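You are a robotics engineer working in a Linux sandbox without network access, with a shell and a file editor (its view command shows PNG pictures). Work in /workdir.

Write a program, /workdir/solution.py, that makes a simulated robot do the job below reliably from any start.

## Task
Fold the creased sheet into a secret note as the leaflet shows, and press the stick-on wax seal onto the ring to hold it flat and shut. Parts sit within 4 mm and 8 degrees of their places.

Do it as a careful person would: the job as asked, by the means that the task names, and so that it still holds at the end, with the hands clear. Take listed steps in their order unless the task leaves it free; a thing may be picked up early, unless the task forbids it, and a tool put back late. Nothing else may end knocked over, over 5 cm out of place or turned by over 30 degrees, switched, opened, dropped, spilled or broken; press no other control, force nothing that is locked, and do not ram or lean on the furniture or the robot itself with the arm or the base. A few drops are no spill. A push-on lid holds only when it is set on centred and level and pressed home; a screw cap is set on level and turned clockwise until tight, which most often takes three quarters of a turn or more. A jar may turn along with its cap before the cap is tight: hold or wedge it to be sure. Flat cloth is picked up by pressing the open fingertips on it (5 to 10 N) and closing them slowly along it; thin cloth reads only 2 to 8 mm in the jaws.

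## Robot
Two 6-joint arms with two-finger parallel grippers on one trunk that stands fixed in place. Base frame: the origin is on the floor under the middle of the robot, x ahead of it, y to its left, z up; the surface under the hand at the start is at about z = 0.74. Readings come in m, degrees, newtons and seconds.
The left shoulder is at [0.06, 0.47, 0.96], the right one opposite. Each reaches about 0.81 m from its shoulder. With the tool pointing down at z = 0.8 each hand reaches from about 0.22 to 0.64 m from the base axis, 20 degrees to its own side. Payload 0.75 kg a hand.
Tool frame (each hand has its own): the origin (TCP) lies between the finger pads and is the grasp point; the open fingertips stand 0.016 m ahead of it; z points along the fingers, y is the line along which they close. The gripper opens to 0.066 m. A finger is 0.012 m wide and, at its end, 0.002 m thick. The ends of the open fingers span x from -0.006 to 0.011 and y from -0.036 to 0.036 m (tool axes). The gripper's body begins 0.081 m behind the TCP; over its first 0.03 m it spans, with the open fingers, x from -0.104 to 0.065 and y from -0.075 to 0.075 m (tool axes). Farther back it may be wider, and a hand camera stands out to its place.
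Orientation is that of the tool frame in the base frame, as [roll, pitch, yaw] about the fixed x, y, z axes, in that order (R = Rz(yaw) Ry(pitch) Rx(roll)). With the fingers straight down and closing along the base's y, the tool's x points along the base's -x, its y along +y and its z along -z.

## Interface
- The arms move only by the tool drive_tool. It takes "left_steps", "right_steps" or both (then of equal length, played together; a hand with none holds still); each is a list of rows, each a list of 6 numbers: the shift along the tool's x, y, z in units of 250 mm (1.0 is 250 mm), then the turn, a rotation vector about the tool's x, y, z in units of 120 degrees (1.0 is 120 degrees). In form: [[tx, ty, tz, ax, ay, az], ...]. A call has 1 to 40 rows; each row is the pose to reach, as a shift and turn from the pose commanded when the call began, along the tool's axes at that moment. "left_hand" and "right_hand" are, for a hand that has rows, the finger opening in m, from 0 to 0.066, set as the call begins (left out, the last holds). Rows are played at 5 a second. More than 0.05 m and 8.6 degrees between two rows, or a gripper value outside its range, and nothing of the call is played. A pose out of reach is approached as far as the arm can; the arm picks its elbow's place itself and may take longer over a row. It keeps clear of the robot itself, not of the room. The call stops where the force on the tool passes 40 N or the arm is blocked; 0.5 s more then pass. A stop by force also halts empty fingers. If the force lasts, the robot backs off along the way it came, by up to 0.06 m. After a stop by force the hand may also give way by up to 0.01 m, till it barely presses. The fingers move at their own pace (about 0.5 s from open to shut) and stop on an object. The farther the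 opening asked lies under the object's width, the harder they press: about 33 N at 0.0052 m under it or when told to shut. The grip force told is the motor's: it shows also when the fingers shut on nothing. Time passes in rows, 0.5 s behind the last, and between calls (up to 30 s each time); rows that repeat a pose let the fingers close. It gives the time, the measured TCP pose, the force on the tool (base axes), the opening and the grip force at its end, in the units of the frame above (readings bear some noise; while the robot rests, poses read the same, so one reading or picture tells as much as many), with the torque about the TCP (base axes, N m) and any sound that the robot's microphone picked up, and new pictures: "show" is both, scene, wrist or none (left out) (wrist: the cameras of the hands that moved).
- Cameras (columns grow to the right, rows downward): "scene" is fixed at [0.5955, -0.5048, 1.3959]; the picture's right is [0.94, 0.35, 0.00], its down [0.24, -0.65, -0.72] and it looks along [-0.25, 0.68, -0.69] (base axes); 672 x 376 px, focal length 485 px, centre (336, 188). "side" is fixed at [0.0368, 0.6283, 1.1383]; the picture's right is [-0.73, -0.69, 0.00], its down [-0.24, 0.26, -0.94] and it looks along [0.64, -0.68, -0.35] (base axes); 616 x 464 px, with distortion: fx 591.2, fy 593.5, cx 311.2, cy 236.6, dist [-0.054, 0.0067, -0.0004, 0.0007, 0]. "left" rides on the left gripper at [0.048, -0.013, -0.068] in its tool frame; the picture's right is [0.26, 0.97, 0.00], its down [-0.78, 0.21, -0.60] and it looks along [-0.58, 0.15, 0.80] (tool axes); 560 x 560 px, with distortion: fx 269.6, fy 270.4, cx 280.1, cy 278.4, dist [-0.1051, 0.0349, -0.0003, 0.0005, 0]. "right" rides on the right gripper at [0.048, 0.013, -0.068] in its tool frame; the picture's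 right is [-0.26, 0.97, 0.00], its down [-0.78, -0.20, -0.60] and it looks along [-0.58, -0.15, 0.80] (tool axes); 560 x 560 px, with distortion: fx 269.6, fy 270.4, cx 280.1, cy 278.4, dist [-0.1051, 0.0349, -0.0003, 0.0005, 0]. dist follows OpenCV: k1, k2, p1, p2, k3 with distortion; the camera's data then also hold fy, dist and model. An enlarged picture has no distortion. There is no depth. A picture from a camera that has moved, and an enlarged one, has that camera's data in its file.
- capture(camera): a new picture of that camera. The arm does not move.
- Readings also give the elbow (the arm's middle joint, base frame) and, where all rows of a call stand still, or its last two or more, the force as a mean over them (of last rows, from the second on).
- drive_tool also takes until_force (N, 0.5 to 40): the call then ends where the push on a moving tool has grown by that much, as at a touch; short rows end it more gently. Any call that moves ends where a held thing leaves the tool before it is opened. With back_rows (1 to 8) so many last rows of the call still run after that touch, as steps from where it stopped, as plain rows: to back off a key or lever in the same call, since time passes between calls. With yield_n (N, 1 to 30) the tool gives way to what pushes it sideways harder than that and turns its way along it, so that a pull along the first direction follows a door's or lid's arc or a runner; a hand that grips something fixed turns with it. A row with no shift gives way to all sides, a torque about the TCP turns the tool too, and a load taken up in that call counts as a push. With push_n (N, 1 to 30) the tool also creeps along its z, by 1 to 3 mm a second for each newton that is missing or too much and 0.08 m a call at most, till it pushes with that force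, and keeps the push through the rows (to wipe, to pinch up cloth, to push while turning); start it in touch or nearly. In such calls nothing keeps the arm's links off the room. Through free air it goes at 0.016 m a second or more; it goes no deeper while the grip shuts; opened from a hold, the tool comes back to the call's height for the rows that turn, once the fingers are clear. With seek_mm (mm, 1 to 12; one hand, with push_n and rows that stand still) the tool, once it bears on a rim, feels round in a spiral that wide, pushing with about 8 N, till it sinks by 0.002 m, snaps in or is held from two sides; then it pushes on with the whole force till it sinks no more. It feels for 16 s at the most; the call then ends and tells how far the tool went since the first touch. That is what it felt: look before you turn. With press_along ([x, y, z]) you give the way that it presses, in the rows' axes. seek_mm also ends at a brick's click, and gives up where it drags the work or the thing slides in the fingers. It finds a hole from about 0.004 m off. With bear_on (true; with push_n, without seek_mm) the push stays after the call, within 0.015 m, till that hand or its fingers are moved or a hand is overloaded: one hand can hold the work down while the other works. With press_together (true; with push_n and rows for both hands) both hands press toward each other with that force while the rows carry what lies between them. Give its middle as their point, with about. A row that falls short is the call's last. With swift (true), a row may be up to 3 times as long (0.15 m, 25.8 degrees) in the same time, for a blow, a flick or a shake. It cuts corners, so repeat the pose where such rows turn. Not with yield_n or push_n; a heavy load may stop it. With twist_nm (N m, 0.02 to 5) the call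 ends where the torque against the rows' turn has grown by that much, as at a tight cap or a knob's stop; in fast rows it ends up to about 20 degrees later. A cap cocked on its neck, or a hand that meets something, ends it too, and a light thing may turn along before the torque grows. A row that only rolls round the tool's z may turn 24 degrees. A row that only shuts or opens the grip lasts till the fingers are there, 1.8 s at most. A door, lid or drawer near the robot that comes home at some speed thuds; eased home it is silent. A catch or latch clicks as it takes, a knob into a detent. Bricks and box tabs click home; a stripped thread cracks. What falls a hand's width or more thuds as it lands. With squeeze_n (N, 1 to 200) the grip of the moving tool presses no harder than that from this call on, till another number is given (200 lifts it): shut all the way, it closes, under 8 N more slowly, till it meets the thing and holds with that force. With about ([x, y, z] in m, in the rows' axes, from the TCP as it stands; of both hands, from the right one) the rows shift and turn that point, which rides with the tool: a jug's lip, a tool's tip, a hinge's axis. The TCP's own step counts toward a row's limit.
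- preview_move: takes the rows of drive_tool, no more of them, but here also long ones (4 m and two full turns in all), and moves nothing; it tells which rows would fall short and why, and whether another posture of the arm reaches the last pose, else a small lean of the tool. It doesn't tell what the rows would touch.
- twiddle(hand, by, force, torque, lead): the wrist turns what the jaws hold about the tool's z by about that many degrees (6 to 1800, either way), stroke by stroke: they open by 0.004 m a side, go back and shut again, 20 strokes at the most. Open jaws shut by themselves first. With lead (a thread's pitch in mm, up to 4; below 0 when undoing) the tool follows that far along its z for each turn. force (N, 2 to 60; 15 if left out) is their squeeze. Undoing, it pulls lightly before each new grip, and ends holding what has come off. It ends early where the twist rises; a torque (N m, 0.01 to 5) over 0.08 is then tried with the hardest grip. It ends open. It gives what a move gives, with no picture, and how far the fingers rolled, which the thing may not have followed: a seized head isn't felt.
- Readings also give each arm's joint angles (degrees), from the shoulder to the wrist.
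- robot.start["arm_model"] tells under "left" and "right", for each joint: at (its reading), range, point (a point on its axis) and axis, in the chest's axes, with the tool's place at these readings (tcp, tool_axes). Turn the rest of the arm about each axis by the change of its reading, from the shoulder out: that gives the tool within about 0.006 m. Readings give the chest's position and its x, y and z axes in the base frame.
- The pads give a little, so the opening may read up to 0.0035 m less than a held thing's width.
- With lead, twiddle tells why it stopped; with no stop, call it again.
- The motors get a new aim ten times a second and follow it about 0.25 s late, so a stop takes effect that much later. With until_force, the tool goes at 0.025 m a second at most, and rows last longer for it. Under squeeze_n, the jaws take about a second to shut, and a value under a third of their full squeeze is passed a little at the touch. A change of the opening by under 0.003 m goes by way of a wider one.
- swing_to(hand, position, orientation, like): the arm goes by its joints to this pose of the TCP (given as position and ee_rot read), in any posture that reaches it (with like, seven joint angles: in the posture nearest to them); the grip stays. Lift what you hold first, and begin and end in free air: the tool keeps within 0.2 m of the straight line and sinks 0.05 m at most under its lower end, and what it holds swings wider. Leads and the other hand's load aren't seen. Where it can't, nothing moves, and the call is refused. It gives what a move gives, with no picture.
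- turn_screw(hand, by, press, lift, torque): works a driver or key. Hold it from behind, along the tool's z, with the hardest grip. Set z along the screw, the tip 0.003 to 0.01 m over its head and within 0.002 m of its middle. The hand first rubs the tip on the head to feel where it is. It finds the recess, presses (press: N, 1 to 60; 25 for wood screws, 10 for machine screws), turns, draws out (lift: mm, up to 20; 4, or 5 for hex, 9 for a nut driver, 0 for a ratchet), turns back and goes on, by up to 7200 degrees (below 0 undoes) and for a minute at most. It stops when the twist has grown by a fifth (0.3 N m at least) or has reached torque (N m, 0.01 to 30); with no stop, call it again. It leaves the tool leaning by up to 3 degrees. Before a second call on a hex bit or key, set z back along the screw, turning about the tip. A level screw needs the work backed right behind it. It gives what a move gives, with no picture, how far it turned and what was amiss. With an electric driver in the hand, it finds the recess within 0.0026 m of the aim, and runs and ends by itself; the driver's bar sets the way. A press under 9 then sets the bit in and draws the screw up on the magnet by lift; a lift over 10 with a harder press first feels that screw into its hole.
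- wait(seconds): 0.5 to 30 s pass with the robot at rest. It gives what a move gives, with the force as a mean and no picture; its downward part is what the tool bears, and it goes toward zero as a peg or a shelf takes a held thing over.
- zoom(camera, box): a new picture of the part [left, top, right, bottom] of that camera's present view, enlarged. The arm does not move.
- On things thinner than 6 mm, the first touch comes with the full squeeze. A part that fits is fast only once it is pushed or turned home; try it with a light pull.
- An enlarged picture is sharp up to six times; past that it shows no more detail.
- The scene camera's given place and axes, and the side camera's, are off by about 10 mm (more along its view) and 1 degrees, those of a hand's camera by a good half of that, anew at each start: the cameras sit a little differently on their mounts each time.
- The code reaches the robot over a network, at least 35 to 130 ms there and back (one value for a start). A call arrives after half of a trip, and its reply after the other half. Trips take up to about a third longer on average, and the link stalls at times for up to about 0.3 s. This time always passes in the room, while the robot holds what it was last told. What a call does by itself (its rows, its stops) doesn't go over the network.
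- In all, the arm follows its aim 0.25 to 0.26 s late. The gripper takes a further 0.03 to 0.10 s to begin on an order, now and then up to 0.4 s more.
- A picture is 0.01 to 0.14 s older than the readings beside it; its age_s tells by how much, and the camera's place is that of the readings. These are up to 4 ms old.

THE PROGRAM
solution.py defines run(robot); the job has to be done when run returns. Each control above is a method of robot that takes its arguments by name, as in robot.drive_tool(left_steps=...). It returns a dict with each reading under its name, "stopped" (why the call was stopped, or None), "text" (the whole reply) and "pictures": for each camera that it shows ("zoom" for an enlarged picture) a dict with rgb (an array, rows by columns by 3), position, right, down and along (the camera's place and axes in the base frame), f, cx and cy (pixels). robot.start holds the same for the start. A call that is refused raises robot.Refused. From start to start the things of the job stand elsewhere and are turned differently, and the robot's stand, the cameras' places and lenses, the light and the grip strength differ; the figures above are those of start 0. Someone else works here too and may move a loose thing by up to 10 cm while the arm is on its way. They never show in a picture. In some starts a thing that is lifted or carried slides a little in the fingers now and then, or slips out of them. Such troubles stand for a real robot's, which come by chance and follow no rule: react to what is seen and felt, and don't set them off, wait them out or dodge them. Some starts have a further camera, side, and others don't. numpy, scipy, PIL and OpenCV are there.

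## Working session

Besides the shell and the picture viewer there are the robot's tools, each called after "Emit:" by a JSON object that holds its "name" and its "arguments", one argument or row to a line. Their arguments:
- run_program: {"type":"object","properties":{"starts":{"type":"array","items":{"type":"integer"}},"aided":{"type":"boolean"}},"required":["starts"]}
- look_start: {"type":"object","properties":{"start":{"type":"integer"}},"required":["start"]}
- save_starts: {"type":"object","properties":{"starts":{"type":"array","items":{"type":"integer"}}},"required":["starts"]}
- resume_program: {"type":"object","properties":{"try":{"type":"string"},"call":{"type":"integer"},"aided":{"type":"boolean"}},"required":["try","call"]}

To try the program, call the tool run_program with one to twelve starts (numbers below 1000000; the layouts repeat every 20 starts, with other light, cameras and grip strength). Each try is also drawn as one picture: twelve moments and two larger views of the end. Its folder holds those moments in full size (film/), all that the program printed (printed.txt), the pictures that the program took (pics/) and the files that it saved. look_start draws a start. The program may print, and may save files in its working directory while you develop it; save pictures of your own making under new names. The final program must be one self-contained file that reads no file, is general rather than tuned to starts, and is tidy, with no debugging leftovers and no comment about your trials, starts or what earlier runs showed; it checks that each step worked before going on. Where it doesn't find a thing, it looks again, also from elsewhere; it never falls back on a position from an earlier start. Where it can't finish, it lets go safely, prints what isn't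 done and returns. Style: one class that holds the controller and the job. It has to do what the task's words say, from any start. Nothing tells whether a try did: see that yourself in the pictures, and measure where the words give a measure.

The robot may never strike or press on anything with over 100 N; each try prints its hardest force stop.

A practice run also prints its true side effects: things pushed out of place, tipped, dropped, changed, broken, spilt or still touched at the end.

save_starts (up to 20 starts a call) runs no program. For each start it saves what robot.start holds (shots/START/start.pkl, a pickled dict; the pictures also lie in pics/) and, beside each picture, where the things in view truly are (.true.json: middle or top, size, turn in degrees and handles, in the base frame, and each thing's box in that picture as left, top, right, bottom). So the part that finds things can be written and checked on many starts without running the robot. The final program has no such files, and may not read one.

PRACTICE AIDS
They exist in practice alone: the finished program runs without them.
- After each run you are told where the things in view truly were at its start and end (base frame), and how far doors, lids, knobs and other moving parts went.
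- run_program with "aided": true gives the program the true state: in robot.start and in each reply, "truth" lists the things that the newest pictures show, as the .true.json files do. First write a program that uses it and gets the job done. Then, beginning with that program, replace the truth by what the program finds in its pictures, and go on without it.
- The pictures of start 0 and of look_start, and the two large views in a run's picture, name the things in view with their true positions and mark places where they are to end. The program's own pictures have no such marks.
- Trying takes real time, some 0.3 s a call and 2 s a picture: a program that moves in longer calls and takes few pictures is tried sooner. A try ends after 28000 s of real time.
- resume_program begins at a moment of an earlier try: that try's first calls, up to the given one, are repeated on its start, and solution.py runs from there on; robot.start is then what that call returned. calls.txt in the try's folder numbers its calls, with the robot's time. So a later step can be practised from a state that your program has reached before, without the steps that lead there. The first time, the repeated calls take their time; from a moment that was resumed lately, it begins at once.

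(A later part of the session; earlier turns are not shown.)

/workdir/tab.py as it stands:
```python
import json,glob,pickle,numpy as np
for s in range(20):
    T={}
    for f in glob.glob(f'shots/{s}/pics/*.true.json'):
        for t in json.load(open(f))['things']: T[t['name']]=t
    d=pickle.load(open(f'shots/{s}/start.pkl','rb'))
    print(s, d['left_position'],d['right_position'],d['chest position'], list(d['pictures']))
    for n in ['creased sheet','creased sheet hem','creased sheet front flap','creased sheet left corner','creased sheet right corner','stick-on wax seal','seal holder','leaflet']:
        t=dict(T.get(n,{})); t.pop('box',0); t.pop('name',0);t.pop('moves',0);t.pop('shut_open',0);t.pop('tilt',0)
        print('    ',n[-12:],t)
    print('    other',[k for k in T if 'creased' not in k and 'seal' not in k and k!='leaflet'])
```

View /workdir/pics/m.png

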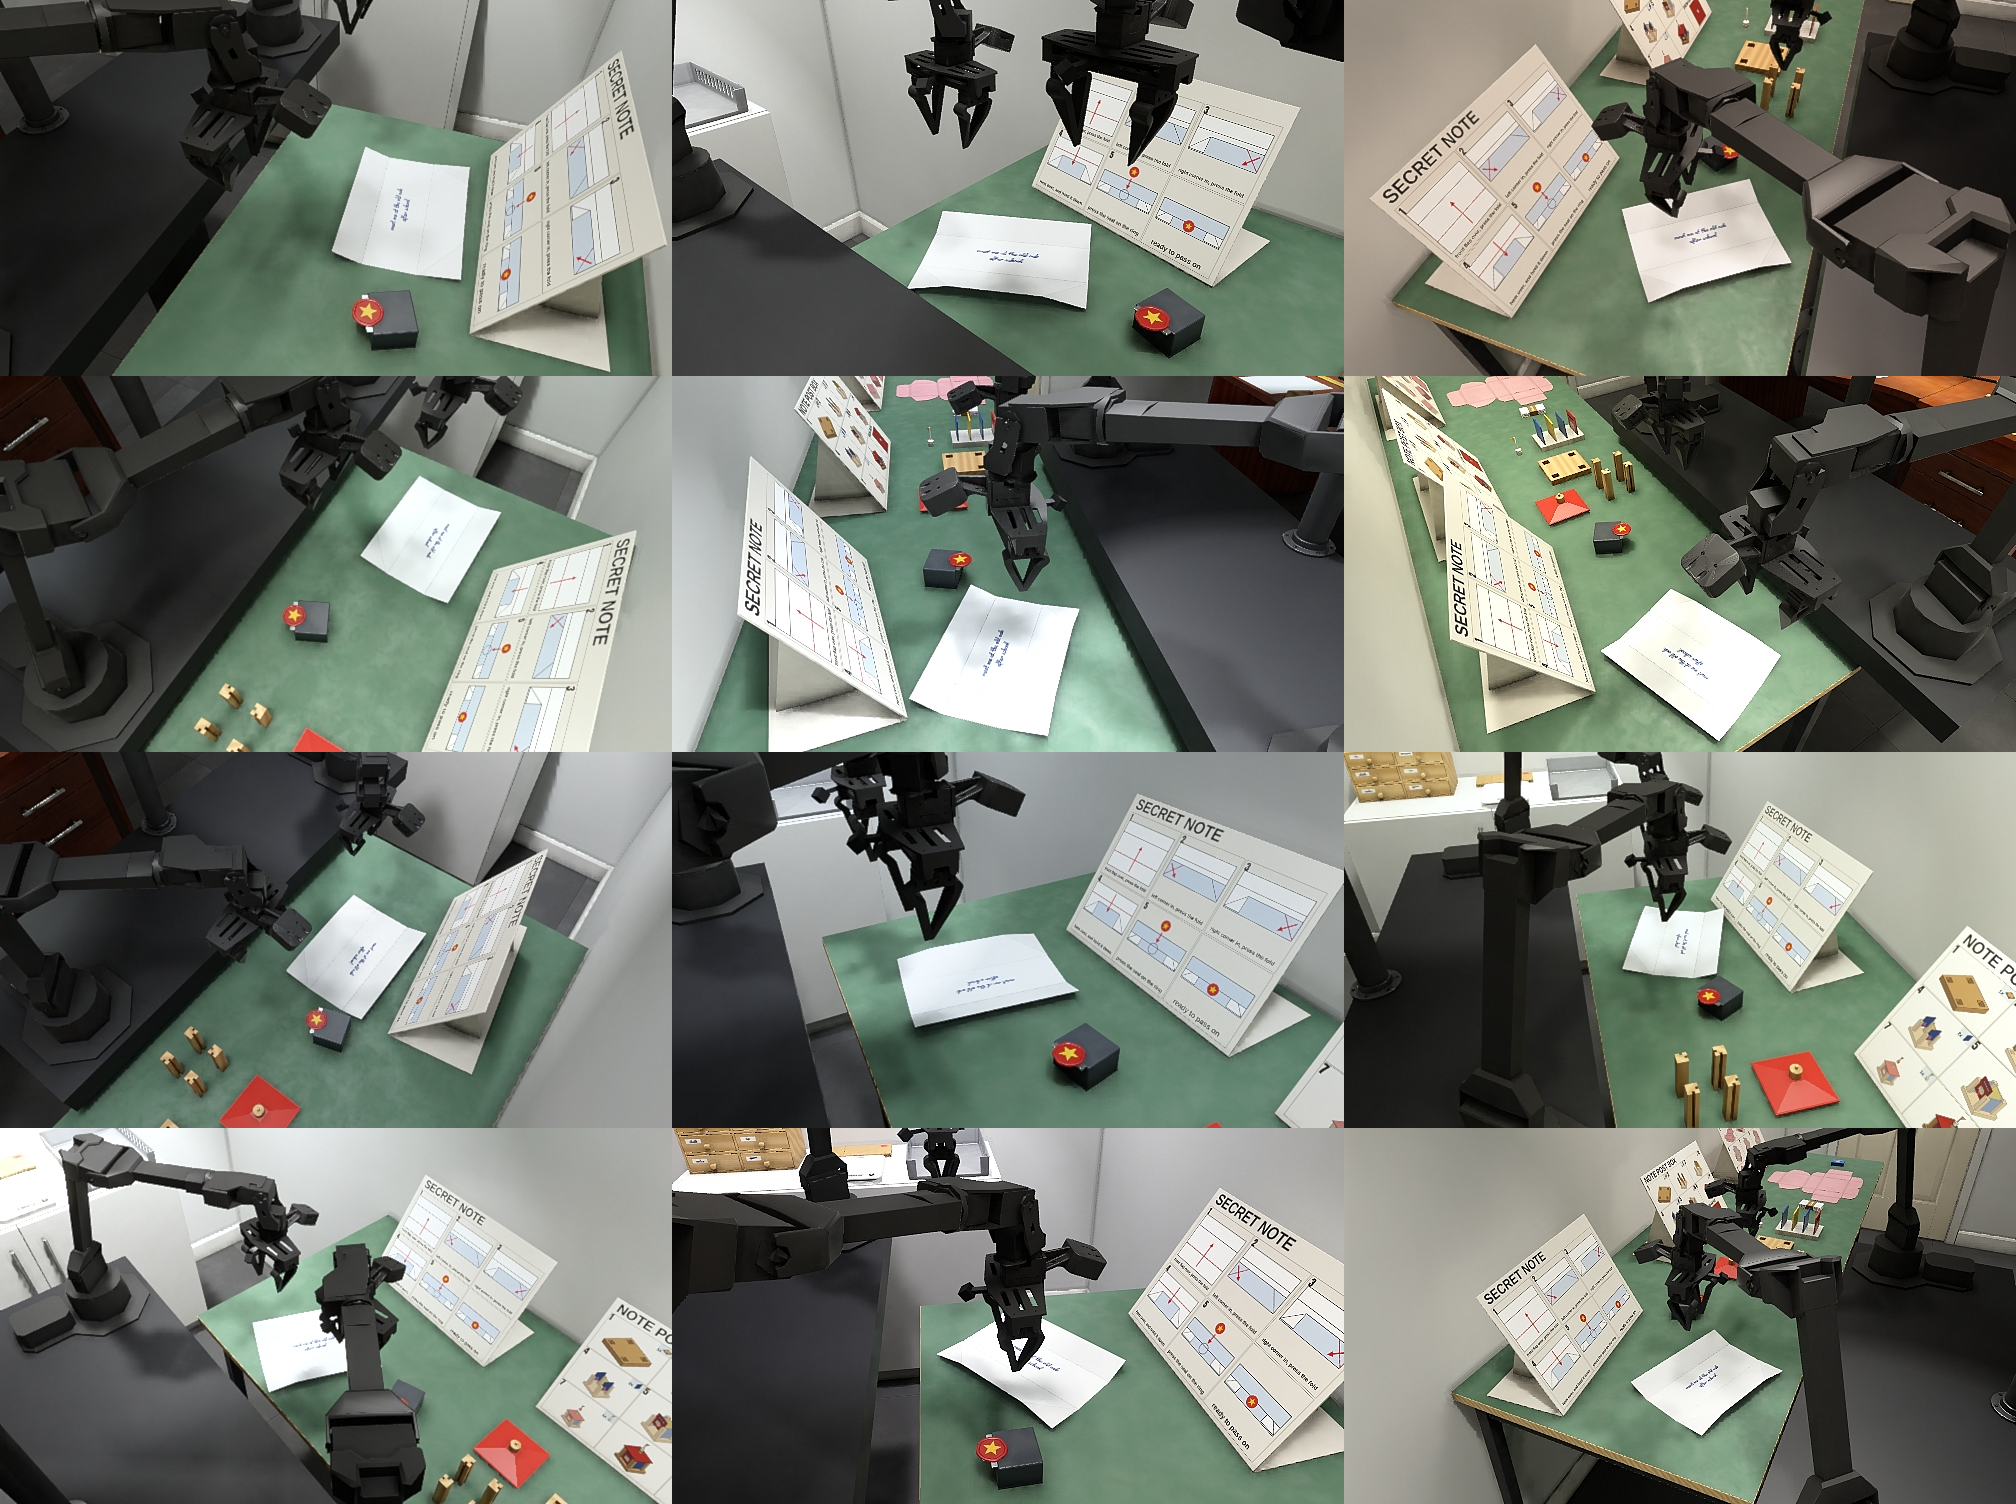

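```bash
cd /workdir; python3 tab.py | grep -E "^[0-9]|reased sheet |wax seal|holder|leaflet" | tail -40 | cut -c1-130
cat > solution.py <<'E'
import numpy as np
def run(robot):
    print(robot.start.keys())
    r=robot.zoom(camera='scene',box=[355,70,635,290])
    print(r['text'])
    r=robot.zoom(camera='scene',box=[380,70,520,180])
    r=robot.zoom(camera='scene',box=[490,90,630,200])
    r=robot.zoom(camera='scene',box=[360,140,500,250])
    r=robot.zoom(camera='scene',box=[450,170,590,280])
    r=robot.zoom(camera='scene',box=[225,190,435,330])
    r=robot.zoom(camera='scene',box=[450,280,550,365])
E
```

```text
12 [0.334, 0.1122, 1.0186] [0.3525, -0.2228, 1.0309] [0.0, 0.0, 0.96] ['scene', 'right', 'left', 'side']
     reased sheet {'centre': [0.467, 0.042, 0.74], 'size': [0.279, 0.092, 0.0], 'yaw': -92.0, 'foot_top_z': [0.74, 0.74]}
     -on wax seal {'centre': [0.343, -0.218, 0.787], 'size': [0.046, 0.046, 0.004], 'yaw': -90.0, 'foot_top_z': [0.785, 0.789]}
     seal holder {'centre': [0.375, -0.217, 0.762], 'size': [0.07, 0.073, 0.045], 'yaw': -90.0, 'foot_top_z': [0.74, 0.785]}
     leaflet {'centre': [0.706, 0.005, 0.873], 'size': [0.42, 0.193, 0.265], 'yaw': -89.0, 'foot_top_z': [0.74, 1.005]}
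13 [0.3705, 0.1913, 1.026] [0.3418, -0.087, 1.0198] [-0.0001, -0.0001, 0.96] ['scene', 'right', 'left', 'side']
     reased sheet {'centre': [0.416, 0.124, 0.74], 'size': [0.279, 0.092, 0.0], 'yaw': -102.0, 'foot_top_z': [0.74, 0.74]}
     -on wax seal {'centre': [0.361, -0.112, 0.787], 'size': [0.046, 0.046, 0.004], 'yaw': -108.0, 'foot_top_z': [0.785, 0.789]}
     seal holder {'centre': [0.391, -0.122, 0.762], 'size': [0.07, 0.073, 0.045], 'yaw': -108.0, 'foot_top_z': [0.74, 0.785]}
     leaflet {'centre': [0.671, 0.085, 0.873], 'size': [0.42, 0.193, 0.265], 'yaw': -82.0, 'foot_top_z': [0.74, 1.005]}
14 [0.3994, 0.2602, 1.0183] [0.3389, -0.0968, 1.0229] [0.0001, -0.0, 0.9599] ['scene', 'right', 'left', 'side']
     reased sheet {'centre': [0.437, 0.124, 0.74], 'size': [0.279, 0.092, 0.0], 'yaw': -96.0, 'foot_top_z': [0.74, 0.74]}
     -on wax seal {'centre': [0.374, -0.123, 0.787], 'size': [0.046, 0.046, 0.004], 'yaw': -99.0, 'foot_top_z': [0.785, 0.789]}
     seal holder {'centre': [0.405, -0.128, 0.762], 'size': [0.07, 0.073, 0.045], 'yaw': -99.0, 'foot_top_z': [0.74, 0.785]}
     leaflet {'centre': [0.64, 0.04, 0.873], 'size': [0.42, 0.193, 0.265], 'yaw': -97.0, 'foot_top_z': [0.74, 1.005]}
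15 [0.4489, 0.2662, 0.9943] [0.3403, -0.0896, 0.9678] [0.0001, -0.0, 0.9601] ['scene', 'right', 'left', 'side']
     reased sheet {'centre': [0.408, 0.175, 0.74], 'size': [0.279, 0.092, 0.0], 'yaw': 105.0, 'foot_top_z': [0.74, 0.74]}
     -on wax seal {'centre': [0.382, -0.158, 0.787], 'size': [0.046, 0.046, 0.004], 'yaw': -88.0, 'foot_top_z': [0.785, 0.789]}
     seal holder {'centre': [0.414, -0.157, 0.762], 'size': [0.07, 0.073, 0.045], 'yaw': -88.0, 'foot_top_z': [0.74, 0.785]}
     leaflet {'centre': [0.662, -0.042, 0.873], 'size': [0.42, 0.193, 0.265], 'yaw': -86.0, 'foot_top_z': [0.74, 1.005]}
16 [0.2742, 0.0908, 1.0535] [0.3573, -0.2143, 1.0075] [0.0001, -0.0, 0.96] ['scene', 'right', 'left', 'side']
     reased sheet {'centre': [0.364, 0.035, 0.74], 'size': [0.279, 0.092, 0.0], 'yaw': -91.0, 'foot_top_z': [0.74, 0.74]}
     -on wax seal {'centre': [0.319, -0.23, 0.787], 'size': [0.046, 0.046, 0.004], 'yaw': -114.0, 'foot_top_z': [0.785, 0.789]}
     seal holder {'centre': [0.348, -0.243, 0.762], 'size': [0.07, 0.073, 0.045], 'yaw': -114.0, 'foot_top_z': [0.74, 0.785]}
     leaflet {'centre': [0.614, -0.008, 0.873], 'size': [0.42, 0.193, 0.265], 'yaw': -79.0, 'foot_top_z': [0.74, 1.005]}
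17 [0.3206, 0.1486, 1.0234] [0.2787, -0.0738, 1.0475] [0.0, 0.0, 0.96] ['scene', 'right', 'left', 'side']
     reased sheet {'centre': [0.383, 0.138, 0.74], 'size': [0.279, 0.092, 0.0], 'yaw': 93.0, 'foot_top_z': [0.74, 0.74]}
     -on wax seal {'centre': [0.443, -0.168, 0.787], 'size': [0.046, 0.046, 0.004], 'yaw': -80.0, 'foot_top_z': [0.785, 0.789]}
     seal holder {'centre': [0.474, -0.163, 0.762], 'size': [0.07, 0.073, 0.045], 'yaw': -80.0, 'foot_top_z': [0.74, 0.785]}
     leaflet {'centre': [0.719, 0.061, 0.873], 'size': [0.42, 0.193, 0.265], 'yaw': -74.0, 'foot_top_z': [0.74, 1.005]}
18 [0.2714, 0.1002, 1.0669] [0.338, -0.0993, 0.9907] [-0.0, 0.0001, 0.9601] ['scene', 'right', 'left', 'side']
     reased sheet {'centre': [0.367, 0.074, 0.74], 'size': [0.279, 0.092, 0.0], 'yaw': -95.0, 'foot_top_z': [0.74, 0.74]}
     -on wax seal {'centre': [0.477, -0.107, 0.787], 'size': [0.046, 0.046, 0.004], 'yaw': -66.0, 'foot_top_z': [0.785, 0.789]}
     seal holder {'centre': [0.506, -0.094, 0.762], 'size': [0.07, 0.073, 0.045], 'yaw': -66.0, 'foot_top_z': [0.74, 0.785]}
     leaflet {'centre': [0.695, -0.014, 0.873], 'size': [0.42, 0.193, 0.265], 'yaw': -91.0, 'foot_top_z': [0.74, 1.005]}
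19 [0.3652, 0.2025, 0.9811] [0.3453, -0.0719, 1.0185] [-0.0, 0.0003, 0.96] ['scene', 'right', 'left', 'side']
     reased sheet {'centre': [0.412, 0.103, 0.74], 'size': [0.279, 0.092, 0.0], 'yaw': 9.0, 'foot_top_z': [0.74, 0.74]}
     -on wax seal {'centre': [0.42, -0.077, 0.787], 'size': [0.046, 0.046, 0.004], 'yaw': -127.0, 'foot_top_z': [0.785, 0.789]}
     seal holder {'centre': [0.445, -0.096, 0.762], 'size': [0.07, 0.073, 0.045], 'yaw': -127.0, 'foot_top_z': [0.74, 0.785]}
     leaflet {}
```

Emit:
{"name": "run_program", "arguments": {
  "starts": [1],
  "aided": true
}}

```text
start 1: the program ran to its end; ended at 1 s after 7 calls; force stops 0; side effects: none; picture: runs/002_start1/film.png
truly, at the start (base frame, m): creased sheet middle [0.404, 0.055, 0.74], turned -58.0 degrees; stick-on wax seal middle [0.388, -0.222, 0.787], turned -105.0 degrees; creased sheet left corner middle [0.263, 0.105, 0.751], turned to -16.0 degrees (shut -180.0, open 0.0); creased sheet front flap middle [0.34, 0.015, 0.75], turned to 17.8 degrees (shut 180.0, open 0.0); creased sheet hem middle [0.465, 0.093, 0.749], turned to 19.9 degrees (shut 180.0, open 0.0); creased sheet right corner middle [0.388, -0.094, 0.751], turned to -16.0 degrees (shut -180.0, open 0.0); seal holder middle [0.418, -0.23, 0.762], turned -105.0 degrees; leaflet middle [0.681, -0.048, 0.873], turned -98.0 degrees; grooved post middle [0.33, -0.465, 0.785], turned -180.0 degrees; grooved post middle [0.265, -0.465, 0.785], turned 0.0 degrees
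truly, at the end (base frame, m): creased sheet middle [0.404, 0.055, 0.74], turned -58.0 degrees; stick-on wax seal middle [0.388, -0.222, 0.787], turned -105.0 degrees; creased sheet left corner middle [0.263, 0.105, 0.751], turned to -16.0 degrees (shut -180.0, open 0.0); creased sheet front flap middle [0.34, 0.015, 0.75], turned to 17.8 degrees (shut 180.0, open 0.0); creased sheet hem middle [0.465, 0.093, 0.749], turned to 19.9 degrees (shut 180.0, open 0.0); creased sheet right corner middle [0.388, -0.094, 0.751], turned to -16.0 degrees (shut -180.0, open 0.0); seal holder middle [0.418, -0.23, 0.762], turned -105.0 degrees; leaflet middle [0.681, -0.048, 0.873], turned -98.0 degrees; grooved post middle [0.33, -0.465, 0.785], turned -180.0 degrees; grooved post middle [0.265, -0.465, 0.785], turned 0.0 degrees
truly, parts that move: creased sheet left corner turns from -180 (shut) to 0 (open) degrees: -16 at the start, -16 to -16 on the way, -16 at the end; creased sheet front flap turns from 180 (shut) to 0 (open) degrees: 17.8 at the start, 17.8 to 17.8 on the way, 17.8 at the end; creased sheet hem turns from 180 (shut) to 0 (open) degrees: 19.9 at the start, 19.9 to 19.9 on the way, 19.9 at the end; creased sheet right corner turns from -180 (shut) to 0 (open) degrees: -16 at the start, -16 to -16 on the way, -16 at the end
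dict_keys(['stopped', 'text', 't', 'left_position', 'left_ee_rot', 'left_contact_force', 'left_torque', 'left_gripper_width', 'left_grasp_force', 'left_joint angles', 'left_elbow', 'right_position', 'right_ee_rot', 'right_contact_force', 'right_torque', 'right_gripper_width', 'right_grasp_force', 'right_joint angles', 'right_elbow', 'chest position', 'chest axes', 'truth', 'pictures', 'arm_model'])
1.71 times; it has an f, cx and cy of its own
```

```bash
cd /workdir; ls -R runs | head -50; cat runs/*/calls.txt
```

```text
runs:
002_start1

runs/002_start1:
calls.txt
film
film.png
pics
printed.txt
solution.py

runs/002_start1/film:
00_0s.png
01_0s.png
02_0s.png
03_0s.png
04_0s.png
05_0s.png
06_1s.png
07_1s.png
08_1s.png
09_1s.png
10_1s.png
11_1s.png

runs/002_start1/pics:
000_left.json
000_left.png
000_right.json
000_right.png
000_scene.json
000_scene.png
000_side.json
000_side.png
001_zoom.json
001_zoom.png
002_zoom.json
002_zoom.png
003_zoom.json
003_zoom.png
004_zoom.json
004_zoom.png
005_zoom.json
005_zoom.png
006_zoom.json
006_zoom.png
007_zoom.json
007_zoom.png
1 0.1 s zoom
2 0.1 s zoom
3 0.2 s zoom
4 0.3 s zoom
5 0.5 s zoom
6 0.5 s zoom
7 0.6 s zoom
```

View /workdir/runs/002_start1/film.png

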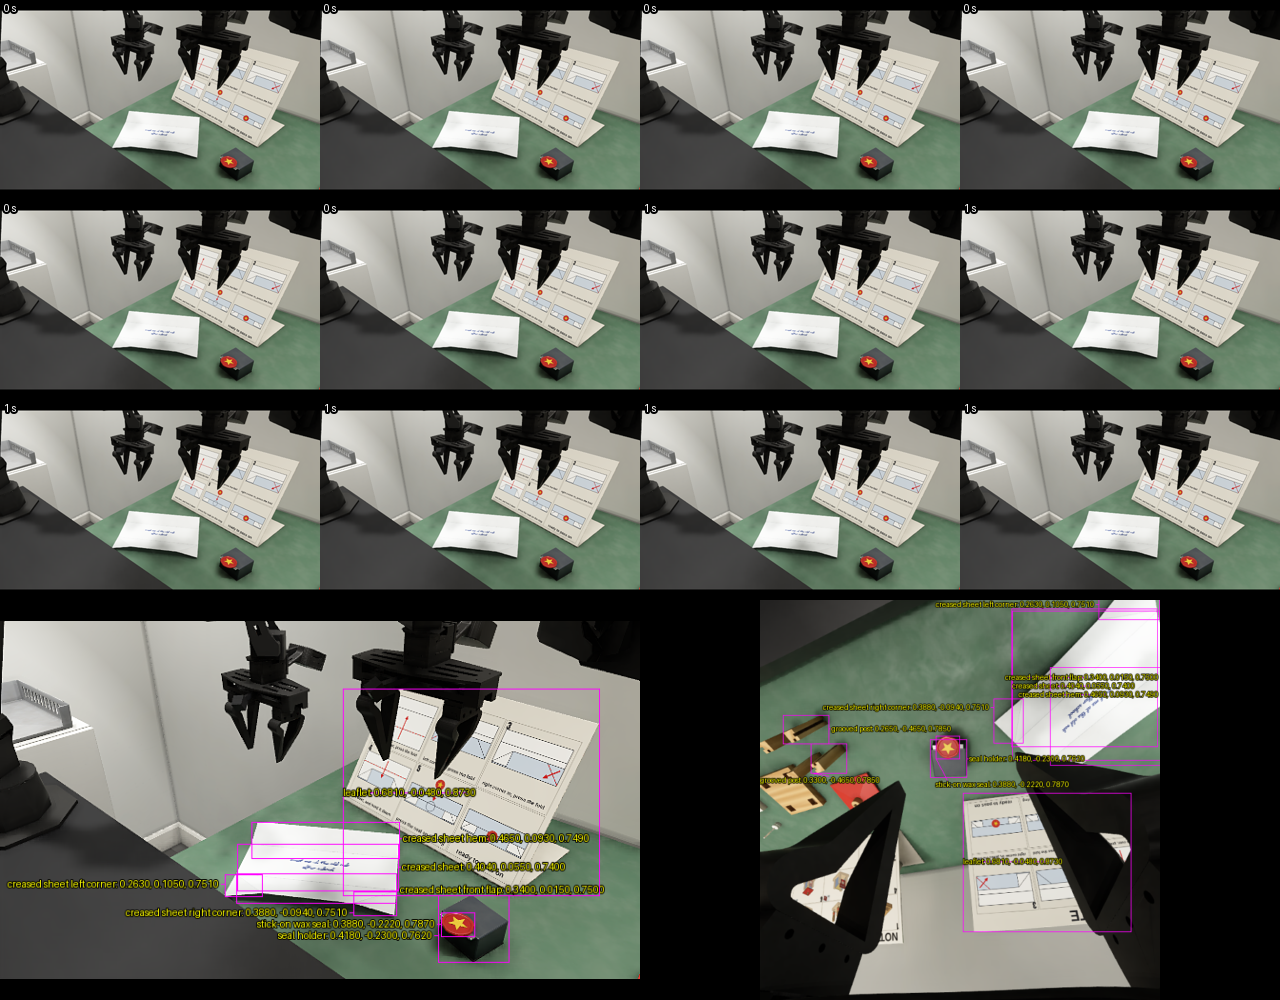

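```bash
cd /workdir; cat > solution.py <<'E'
import numpy as np
def run(robot):
    r=robot.zoom(camera='scene',box=[385,35,675,310])
    r=robot.zoom(camera='scene',box=[410,55,560,170])
    r=robot.zoom(camera='scene',box=[510,90,660,200])
    r=robot.zoom(camera='scene',box=[390,130,540,240])
    r=robot.zoom(camera='scene',box=[460,180,610,290])
    r=robot.zoom(camera='scene',box=[215,160,425,290])
    r=robot.zoom(camera='scene',box=[365,260,465,345])
E
```

```text
(no output)
```

Emit:
{"name": "run_program", "arguments": {
  "starts": [7],
  "aided": true
}}

```text
start 7: the program crashed; ended at 0 s after 1 calls; force stops 0; side effects: none; picture: runs/003_start7/film.png
truly, at the start (base frame, m): creased sheet middle [0.48, 0.078, 0.74], turned 172.0 degrees; stick-on wax seal middle [0.493, -0.181, 0.787], turned -78.0 degrees; creased sheet right corner middle [0.377, 0.187, 0.751], turned to -16.0 degrees (shut -180.0, open 0.0); creased sheet front flap middle [0.491, 0.154, 0.75], turned to 17.8 degrees (shut 180.0, open 0.0); creased sheet hem middle [0.47, 0.008, 0.749], turned to 19.9 degrees (shut 180.0, open 0.0); seal holder middle [0.523, -0.175, 0.762], turned -78.0 degrees; grooved post middle [0.365, -0.365, 0.785], turned 0.0 degrees; grooved post middle [0.43, -0.365, 0.785], turned 180.0 degrees; grooved post middle [0.365, -0.43, 0.785], turned -90.0 degrees; creased sheet left corner middle [0.61, 0.154, 0.751], turned to -16.0 degrees (shut -180.0, open 0.0); grooved post middle [0.43, -0.43, 0.785], turned -90.0 degrees
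truly, at the end (base frame, m): creased sheet middle [0.48, 0.078, 0.74], turned 172.0 degrees; stick-on wax seal middle [0.493, -0.181, 0.787], turned -78.0 degrees; creased sheet right corner middle [0.377, 0.187, 0.751], turned to -16.0 degrees (shut -180.0, open 0.0); creased sheet front flap middle [0.491, 0.154, 0.75], turned to 17.8 degrees (shut 180.0, open 0.0); creased sheet hem middle [0.47, 0.008, 0.749], turned to 19.9 degrees (shut 180.0, open 0.0); seal holder middle [0.523, -0.175, 0.762], turned -78.0 degrees; grooved post middle [0.365, -0.365, 0.785], turned 0.0 degrees; grooved post middle [0.43, -0.365, 0.785], turned 180.0 degrees; grooved post middle [0.365, -0.43, 0.785], turned -90.0 degrees; creased sheet left corner middle [0.61, 0.154, 0.751], turned to -16.0 degrees (shut -180.0, open 0.0); grooved post middle [0.43, -0.43, 0.785], turned -90.0 degrees
truly, parts that move: creased sheet right corner turns from -180 (shut) to 0 (open) degrees: -16 at the start, -16 to -16 on the way, -16 at the end; creased sheet front flap turns from 180 (shut) to 0 (open) degrees: 17.8 at the start, 17.8 to 17.8 on the way, 17.8 at the end; creased sheet hem turns from 180 (shut) to 0 (open) degrees: 19.9 at the start, 19.9 to 19.9 on the way, 19.9 at the end; creased sheet left corner turns from -180 (shut) to 0 (open) degrees: -16 at the start, -16 to -16 on the way, -16 at the end
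Traceback (most recent call last):
  File "solution.py", line 3, in run
    r=robot.zoom(camera='scene',box=[385,35,675,310])
Refused: 675 is not a number from 0 to 672
```

```bash
cd /workdir; sed -i 's/675/672/' solution.py
```

```text
(no output)
```

Emit:
{"name": "run_program", "arguments": {
  "starts": [7],
  "aided": true
}}

```text
start 7: the program ran to its end; ended at 0 s after 7 calls; force stops 0; side effects: none; picture: runs/004_start7/film.png
truly, at the start (base frame, m): creased sheet middle [0.48, 0.078, 0.74], turned 172.0 degrees; stick-on wax seal middle [0.493, -0.181, 0.787], turned -78.0 degrees; creased sheet right corner middle [0.377, 0.187, 0.751], turned to -16.0 degrees (shut -180.0, open 0.0); creased sheet front flap middle [0.491, 0.154, 0.75], turned to 17.8 degrees (shut 180.0, open 0.0); creased sheet hem middle [0.47, 0.008, 0.749], turned to 19.9 degrees (shut 180.0, open 0.0); seal holder middle [0.523, -0.175, 0.762], turned -78.0 degrees; grooved post middle [0.365, -0.365, 0.785], turned 0.0 degrees; grooved post middle [0.43, -0.365, 0.785], turned 180.0 degrees; grooved post middle [0.365, -0.43, 0.785], turned -90.0 degrees; creased sheet left corner middle [0.61, 0.154, 0.751], turned to -16.0 degrees (shut -180.0, open 0.0); grooved post middle [0.43, -0.43, 0.785], turned -90.0 degrees
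truly, at the end (base frame, m): creased sheet middle [0.48, 0.078, 0.74], turned 172.0 degrees; stick-on wax seal middle [0.493, -0.181, 0.787], turned -78.0 degrees; creased sheet right corner middle [0.377, 0.187, 0.751], turned to -16.0 degrees (shut -180.0, open 0.0); creased sheet front flap middle [0.491, 0.154, 0.75], turned to 17.8 degrees (shut 180.0, open 0.0); creased sheet hem middle [0.47, 0.008, 0.749], turned to 19.9 degrees (shut 180.0, open 0.0); grooved post middle [0.365, -0.365, 0.785], turned 0.0 degrees; seal holder middle [0.523, -0.175, 0.762], turned -78.0 degrees; grooved post middle [0.43, -0.365, 0.785], turned 180.0 degrees; grooved post middle [0.365, -0.43, 0.785], turned -90.0 degrees; creased sheet left corner middle [0.61, 0.154, 0.751], turned to -16.0 degrees (shut -180.0, open 0.0); grooved post middle [0.43, -0.43, 0.785], turned -90.0 degrees
truly, parts that move: creased sheet right corner turns from -180 (shut) to 0 (open) degrees: -16 at the start, -16 to -16 on the way, -16 at the end; creased sheet front flap turns from 180 (shut) to 0 (open) degrees: 17.8 at the start, 17.8 to 17.8 on the way, 17.8 at the end; creased sheet hem turns from 180 (shut) to 0 (open) degrees: 19.9 at the start, 19.9 to 19.9 on the way, 19.9 at the end; creased sheet left corner turns from -180 (shut) to 0 (open) degrees: -16 at the start, -16 to -16 on the way, -16 at the end
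```

```bash
cd /workdir; cat > mont.py <<'E'
import sys
from PIL import Image, ImageDraw
def mont(files,out,cols=3,w=640):
    ims=[Image.open(f).convert('RGB') for f in files]
    ims=[i.resize((w,int(i.height*w/i.width)),Image.LANCZOS) for i in ims]
    rows=[ims[i:i+cols] for i in range(0,len(ims),cols)]
    H=sum(max(i.height for i in r) for r in rows)
    W=Image.new('RGB',(w*cols,H)); y=0;k=0
    for r in rows:
        for j,i in enumerate(r):
            W.paste(i,(j*w,y)); ImageDraw.Draw(W).text((j*w+3,y+3),files[k].split('/')[-1][:-4],fill=(255,255,0)); k+=1
        y+=max(i.height for i in r)
    W.save(out)
if __name__=='__main__':
    mont(sys.argv[3:],'pics/m.png',int(sys.argv[1]),int(sys.argv[2]))
E
python3 mont.py 3 640 runs/004*/pics/00[2-7]_zoom.png
```

```text
(no output)
```

View /workdir/pics/m.png

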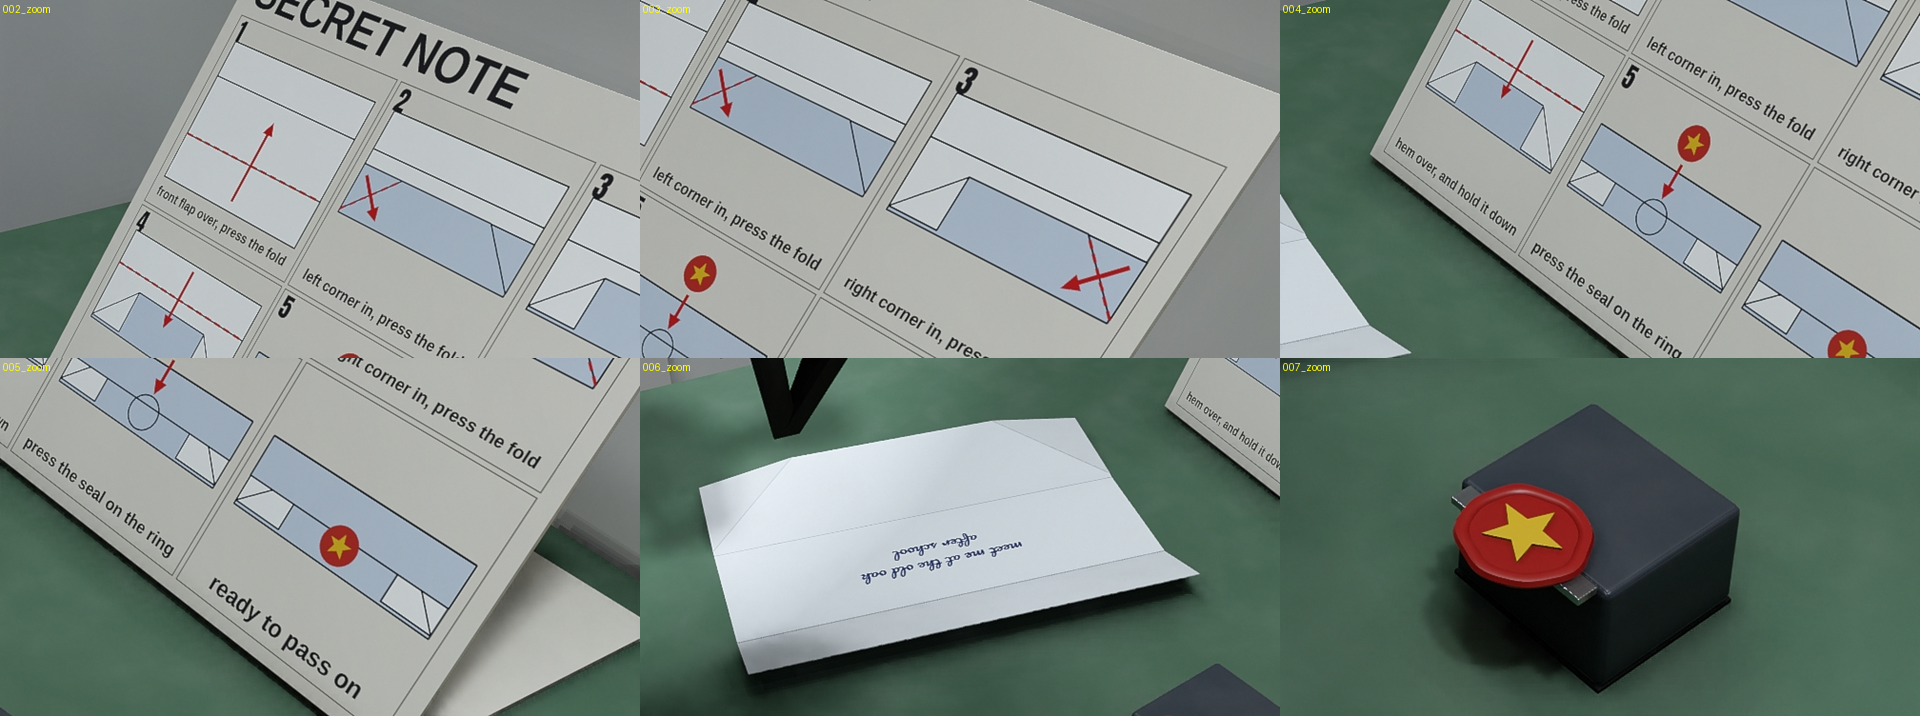

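```bash
cd /workdir
cat > lib0.py <<'E'
import numpy as np, pickle, cv2
from scipy.spatial.transform import Rotation as Rot
np.set_printoptions(precision=4,suppress=True,linewidth=150)
def rpy(a): return Rot.from_euler('xyz',a,degrees=True).as_matrix()
def rv(v): return Rot.from_rotvec(np.radians(v)).as_matrix()
DOWN=np.diag([-1.,1,-1])
class B:
    def __init__(s,robot):
        s.r=robot; s.last=robot.start; s.log=[]
        s.cmd={h:s.pose(h) for h in ('left','right')}
    def pose(s,h): return np.array(s.last[h+'_position']), rpy(s.last[h+'_ee_rot'])
    def rows(s,h,way,step=0.04,turn=8):
        p0,R0=s.cmd[h]; p,R=p0,R0; out=[]
        for q,S in way:
            q=np.array(q,float); w=Rot.from_matrix(R.T@S).as_rotvec()
            n=max(1,int(np.ceil(max(np.linalg.norm(q-p)/step,np.degrees(np.linalg.norm(w))/turn))))
            for k in range(1,n+1):
                pk=p+(q-p)*k/n; Rk=R@Rot.from_rotvec(w*k/n).as_matrix()
                out.append([float(x) for x in np.r_[R0.T@(pk-p0)/0.25,Rot.from_matrix(R0.T@Rk).as_rotvec(degrees=True)/120]])
            p,R=q,S
        return out,(p,R)
    def go(s,h,way,grip=None,step=0.04,v=True,**kw):
        rows,end=s.rows(h,way,step)
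        a={h+'_steps':rows}
        if grip is not None: a[h+'_hand']=grip
        s.last=s.r.drive_tool(**a,**kw); s.cmd[h]=end
        p,R=s.pose(h)
        if v: print(h,'t',s.last['t'],'cmd',end[0],'err mm',((p-end[0])*1e3).round(1),'rot',Rot.from_matrix(R@end[1].T).as_rotvec(degrees=True).round(1),'F',s.last[h+'_contact_force'],'w',s.last[h+'_gripper_width'],s.last['stopped'] or '')
        return s.last
    def truth(s,r=None):
        return {t['name']:t for t in (r or s.last)['truth']} if isinstance((r or s.last)['truth'],list) else {t['name']:t for t in (r or s.last)['truth']['things']}
E
cat > ex.py <<'E'
def run(robot):
    b=B(robot); T=b.truth(); c=np.array(T['stick-on wax seal']['centre']); yaw=T['stick-on wax seal']['yaw']
    R=rv([0,0,yaw+90])@DOWN
    print(robot.preview_move(right_steps=[[0,0,0,0,0,0],[-3,0,0,0,0,0]])['text'])
    r=b.go('right',[(c+[0,0,0.1],R)],show='wrist'); print(r['text']); print(r.keys())
    r=b.go('right',[(c+[0,0,0.05],R)],show='both')
    robot.zoom(camera='right',box=[180,180,380,380])
    r=b.go('right',[(c+[0,0,0.05],R)],grip=0,show='both')
    r=b.go('right',[(c+[0,0,0.05],R)]*3,show='both')
    robot.zoom(camera='right',box=[180,180,380,380])
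    robot.zoom(camera='scene',box=[320,150,500,330])
    R2=rv([0,0,yaw+90])@rv([0,-45,0])@DOWN
    r=b.go('right',[(c+[0,0,0.08],R),(c+[-0.09,0,0.06],R2),(c+[-0.09,0,0.0],R2)],grip=0.066,show='both')
    robot.zoom(camera='right',box=[180,80,380,280])
E
cat lib0.py ex.py > solution.py
```

```text
(no output)
```

Emit:
{"name": "run_program", "arguments": {
  "starts": [7],
  "aided": true
}}

```text
start 7: the program ran to its end; ended at 8 s after 10 calls; force stops 0; side effects: none; picture: runs/005_start7/film.png
truly, at the start (base frame, m): creased sheet middle [0.48, 0.078, 0.74], turned 172.0 degrees; stick-on wax seal middle [0.493, -0.181, 0.787], turned -78.0 degrees; creased sheet right corner middle [0.377, 0.187, 0.751], turned to -16.0 degrees (shut -180.0, open 0.0); creased sheet front flap middle [0.491, 0.154, 0.75], turned to 17.8 degrees (shut 180.0, open 0.0); creased sheet hem middle [0.47, 0.008, 0.749], turned to 19.9 degrees (shut 180.0, open 0.0); seal holder middle [0.523, -0.175, 0.762], turned -78.0 degrees; grooved post middle [0.365, -0.365, 0.785], turned 0.0 degrees; grooved post middle [0.43, -0.365, 0.785], turned 180.0 degrees; grooved post middle [0.365, -0.43, 0.785], turned -90.0 degrees; creased sheet left corner middle [0.61, 0.154, 0.751], turned to -16.0 degrees (shut -180.0, open 0.0); grooved post middle [0.43, -0.43, 0.785], turned -90.0 degrees
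truly, at the end (base frame, m): creased sheet middle [0.48, 0.078, 0.74], turned 172.0 degrees; stick-on wax seal middle [0.493, -0.181, 0.787], turned -78.0 degrees; seal holder middle [0.523, -0.175, 0.762], turned -78.0 degrees; grooved post middle [0.43, -0.365, 0.785], turned 180.0 degrees; grooved post middle [0.365, -0.365, 0.785], turned 0.0 degrees; creased sheet hem middle [0.47, 0.008, 0.749], turned to 19.9 degrees (shut 180.0, open 0.0); grooved post middle [0.43, -0.43, 0.785], turned -90.0 degrees; grooved post middle [0.365, -0.43, 0.785], turned -90.0 degrees; post box roof middle [0.56, -0.395, 0.765], turned -90.0 degrees; creased sheet right corner middle [0.377, 0.187, 0.751], turned to -16.0 degrees (shut -180.0, open 0.0); creased sheet front flap middle [0.491, 0.154, 0.75], turned to 17.8 degrees (shut 180.0, open 0.0); creased sheet left corner middle [0.61, 0.154, 0.751], turned to -16.0 degrees (shut -180.0, open 0.0); post box base middle [0.485, -0.57, 0.75], turned -90.0 degrees; leaflet middle [0.81, -0.043, 0.873], turned -88.0 degrees
truly, parts that move: creased sheet right corner turns from -180 (shut) to 0 (open) degrees: -16 at the start, -16 to -16 on the way, -16 at the end; creased sheet front flap turns from 180 (shut) to 0 (open) degrees: 17.8 at the start, 17.8 to 17.8 on the way, 17.8 at the end; creased sheet hem turns from 180 (shut) to 0 (open) degrees: 19.9 at the start, 19.9 to 19.9 on the way, 19.9 at the end; creased sheet left corner turns from -180 (shut) to 0 (open) degrees: -16 at the start, -16 to -16 on the way, -16 at the end
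right hand would fall short: row 2 (row 2: the arm is stretched; short by 0.592 m and 0.0 degrees; no clear posture reaches the last pose from here)
right t 1.8 cmd [ 0.493 -0.181  0.887] err mm [-1.9 -2.3  1.8] rot [ 0.1  0.5 -0.5] F [-10.3, -7.4, -0.2] w 0.0657 
t: 1.8
left_position: [0.3279, 0.1309, 1.0189]
left_ee_rot: [179.3, -0.5, 179.8]
left_contact_force: [-0.3, 0.3, -0.8]
left_torque: [-0.09, -0.09, 0.0]
left_gripper_width: 0.066
left_grasp_force: 0.1
left_joint angles: [51.7, 15.1, 0.0, 77.9, 0.0, 87.9, 51.5]
left_elbow: [0.1429, 0.3652, 1.2353]
right_position: [0.4911, -0.1833, 0.8888]
right_ee_rot: [179.8, -0.5, -168.5]
right_contact_force: [-10.3, -7.4, -0.2]
right_torque: [-0.16, 0.16, 0.01]
right_gripper_width: 0.0657
right_grasp_force: 0.1
right_joint angles: [33.5, 37.1, 0.0, 67.3, 0.4, 76.0, 21.8]
right_elbow: [0.2504, -0.3435, 1.1631]
right joints allow a turn about the tool's z of: [150.0, -190.0]
chest position: [-0.0001, -0.0002, 0.9601]
chest axes: [[1.0, 0.0, 0.0], [0.0, 1.0, 0.0], [0.0, 0.0, 1.0]]
dict_keys(['stopped', 'text', 't', 'left_position', 'left_ee_rot', 'left_contact_force', 'left_torque', 'left_gripper_width', 'left_grasp_force', 'left_joint angles', 'left_elbow', 'right_position', 'right_ee_rot', 'right_contact_force', 'right_torque', 'right_gripper_width', 'right_grasp_force', 'right_joint angles', 'right_elbow', "right joints allow a turn about the tool's z of", 'chest position', 'chest axes', 'truth', 'pictures'])
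right t 2.8 cmd [ 0.493 -0.181  0.837] err mm [2.8 1.8 5.8] rot [ 0.5 -0.1 -0.1] F [2.2, 1.3, 3.1] w 0.0657 
right t 4.0 cmd [ 0.493 -0.181  0.837] err mm [2.6 1.7 4.6] rot [ 0.5 -0.3 -0.1] F [2.5, 1.9, 2.9] w 0.0 
right t 5.2 cmd [ 0.493 -0.181  0.837] err mm [2.4 1.7 4.2] rot [ 0.5 -0.2 -0.1] F [2.1, 2.0, 2.7] w 0.0 
right t 7.8 cmd [ 0.403 -0.181  0.787] err mm [1.6 2.  3.4] rot [ 0.6 -0.1 -0. ] F [-0.8, -0.4, 2.9] w 0.0657
```

```bash
cd /workdir; ls runs/005*/pics/*.png; python3 mont.py 4 500 $(ls runs/005*/pics/*.png | grep -v 000_ | grep -v side)
```

```text
runs/005_start7/pics/000_left.png
runs/005_start7/pics/000_right.png
runs/005_start7/pics/000_scene.png
runs/005_start7/pics/000_side.png
runs/005_start7/pics/002_right.png
runs/005_start7/pics/003_right.png
runs/005_start7/pics/003_scene.png
runs/005_start7/pics/004_zoom.png
runs/005_start7/pics/005_right.png
runs/005_start7/pics/005_scene.png
runs/005_start7/pics/006_right.png
runs/005_start7/pics/006_scene.png
runs/005_start7/pics/007_zoom.png
runs/005_start7/pics/008_zoom.png
runs/005_start7/pics/009_right.png
runs/005_start7/pics/009_scene.png
runs/005_start7/pics/010_zoom.png
```

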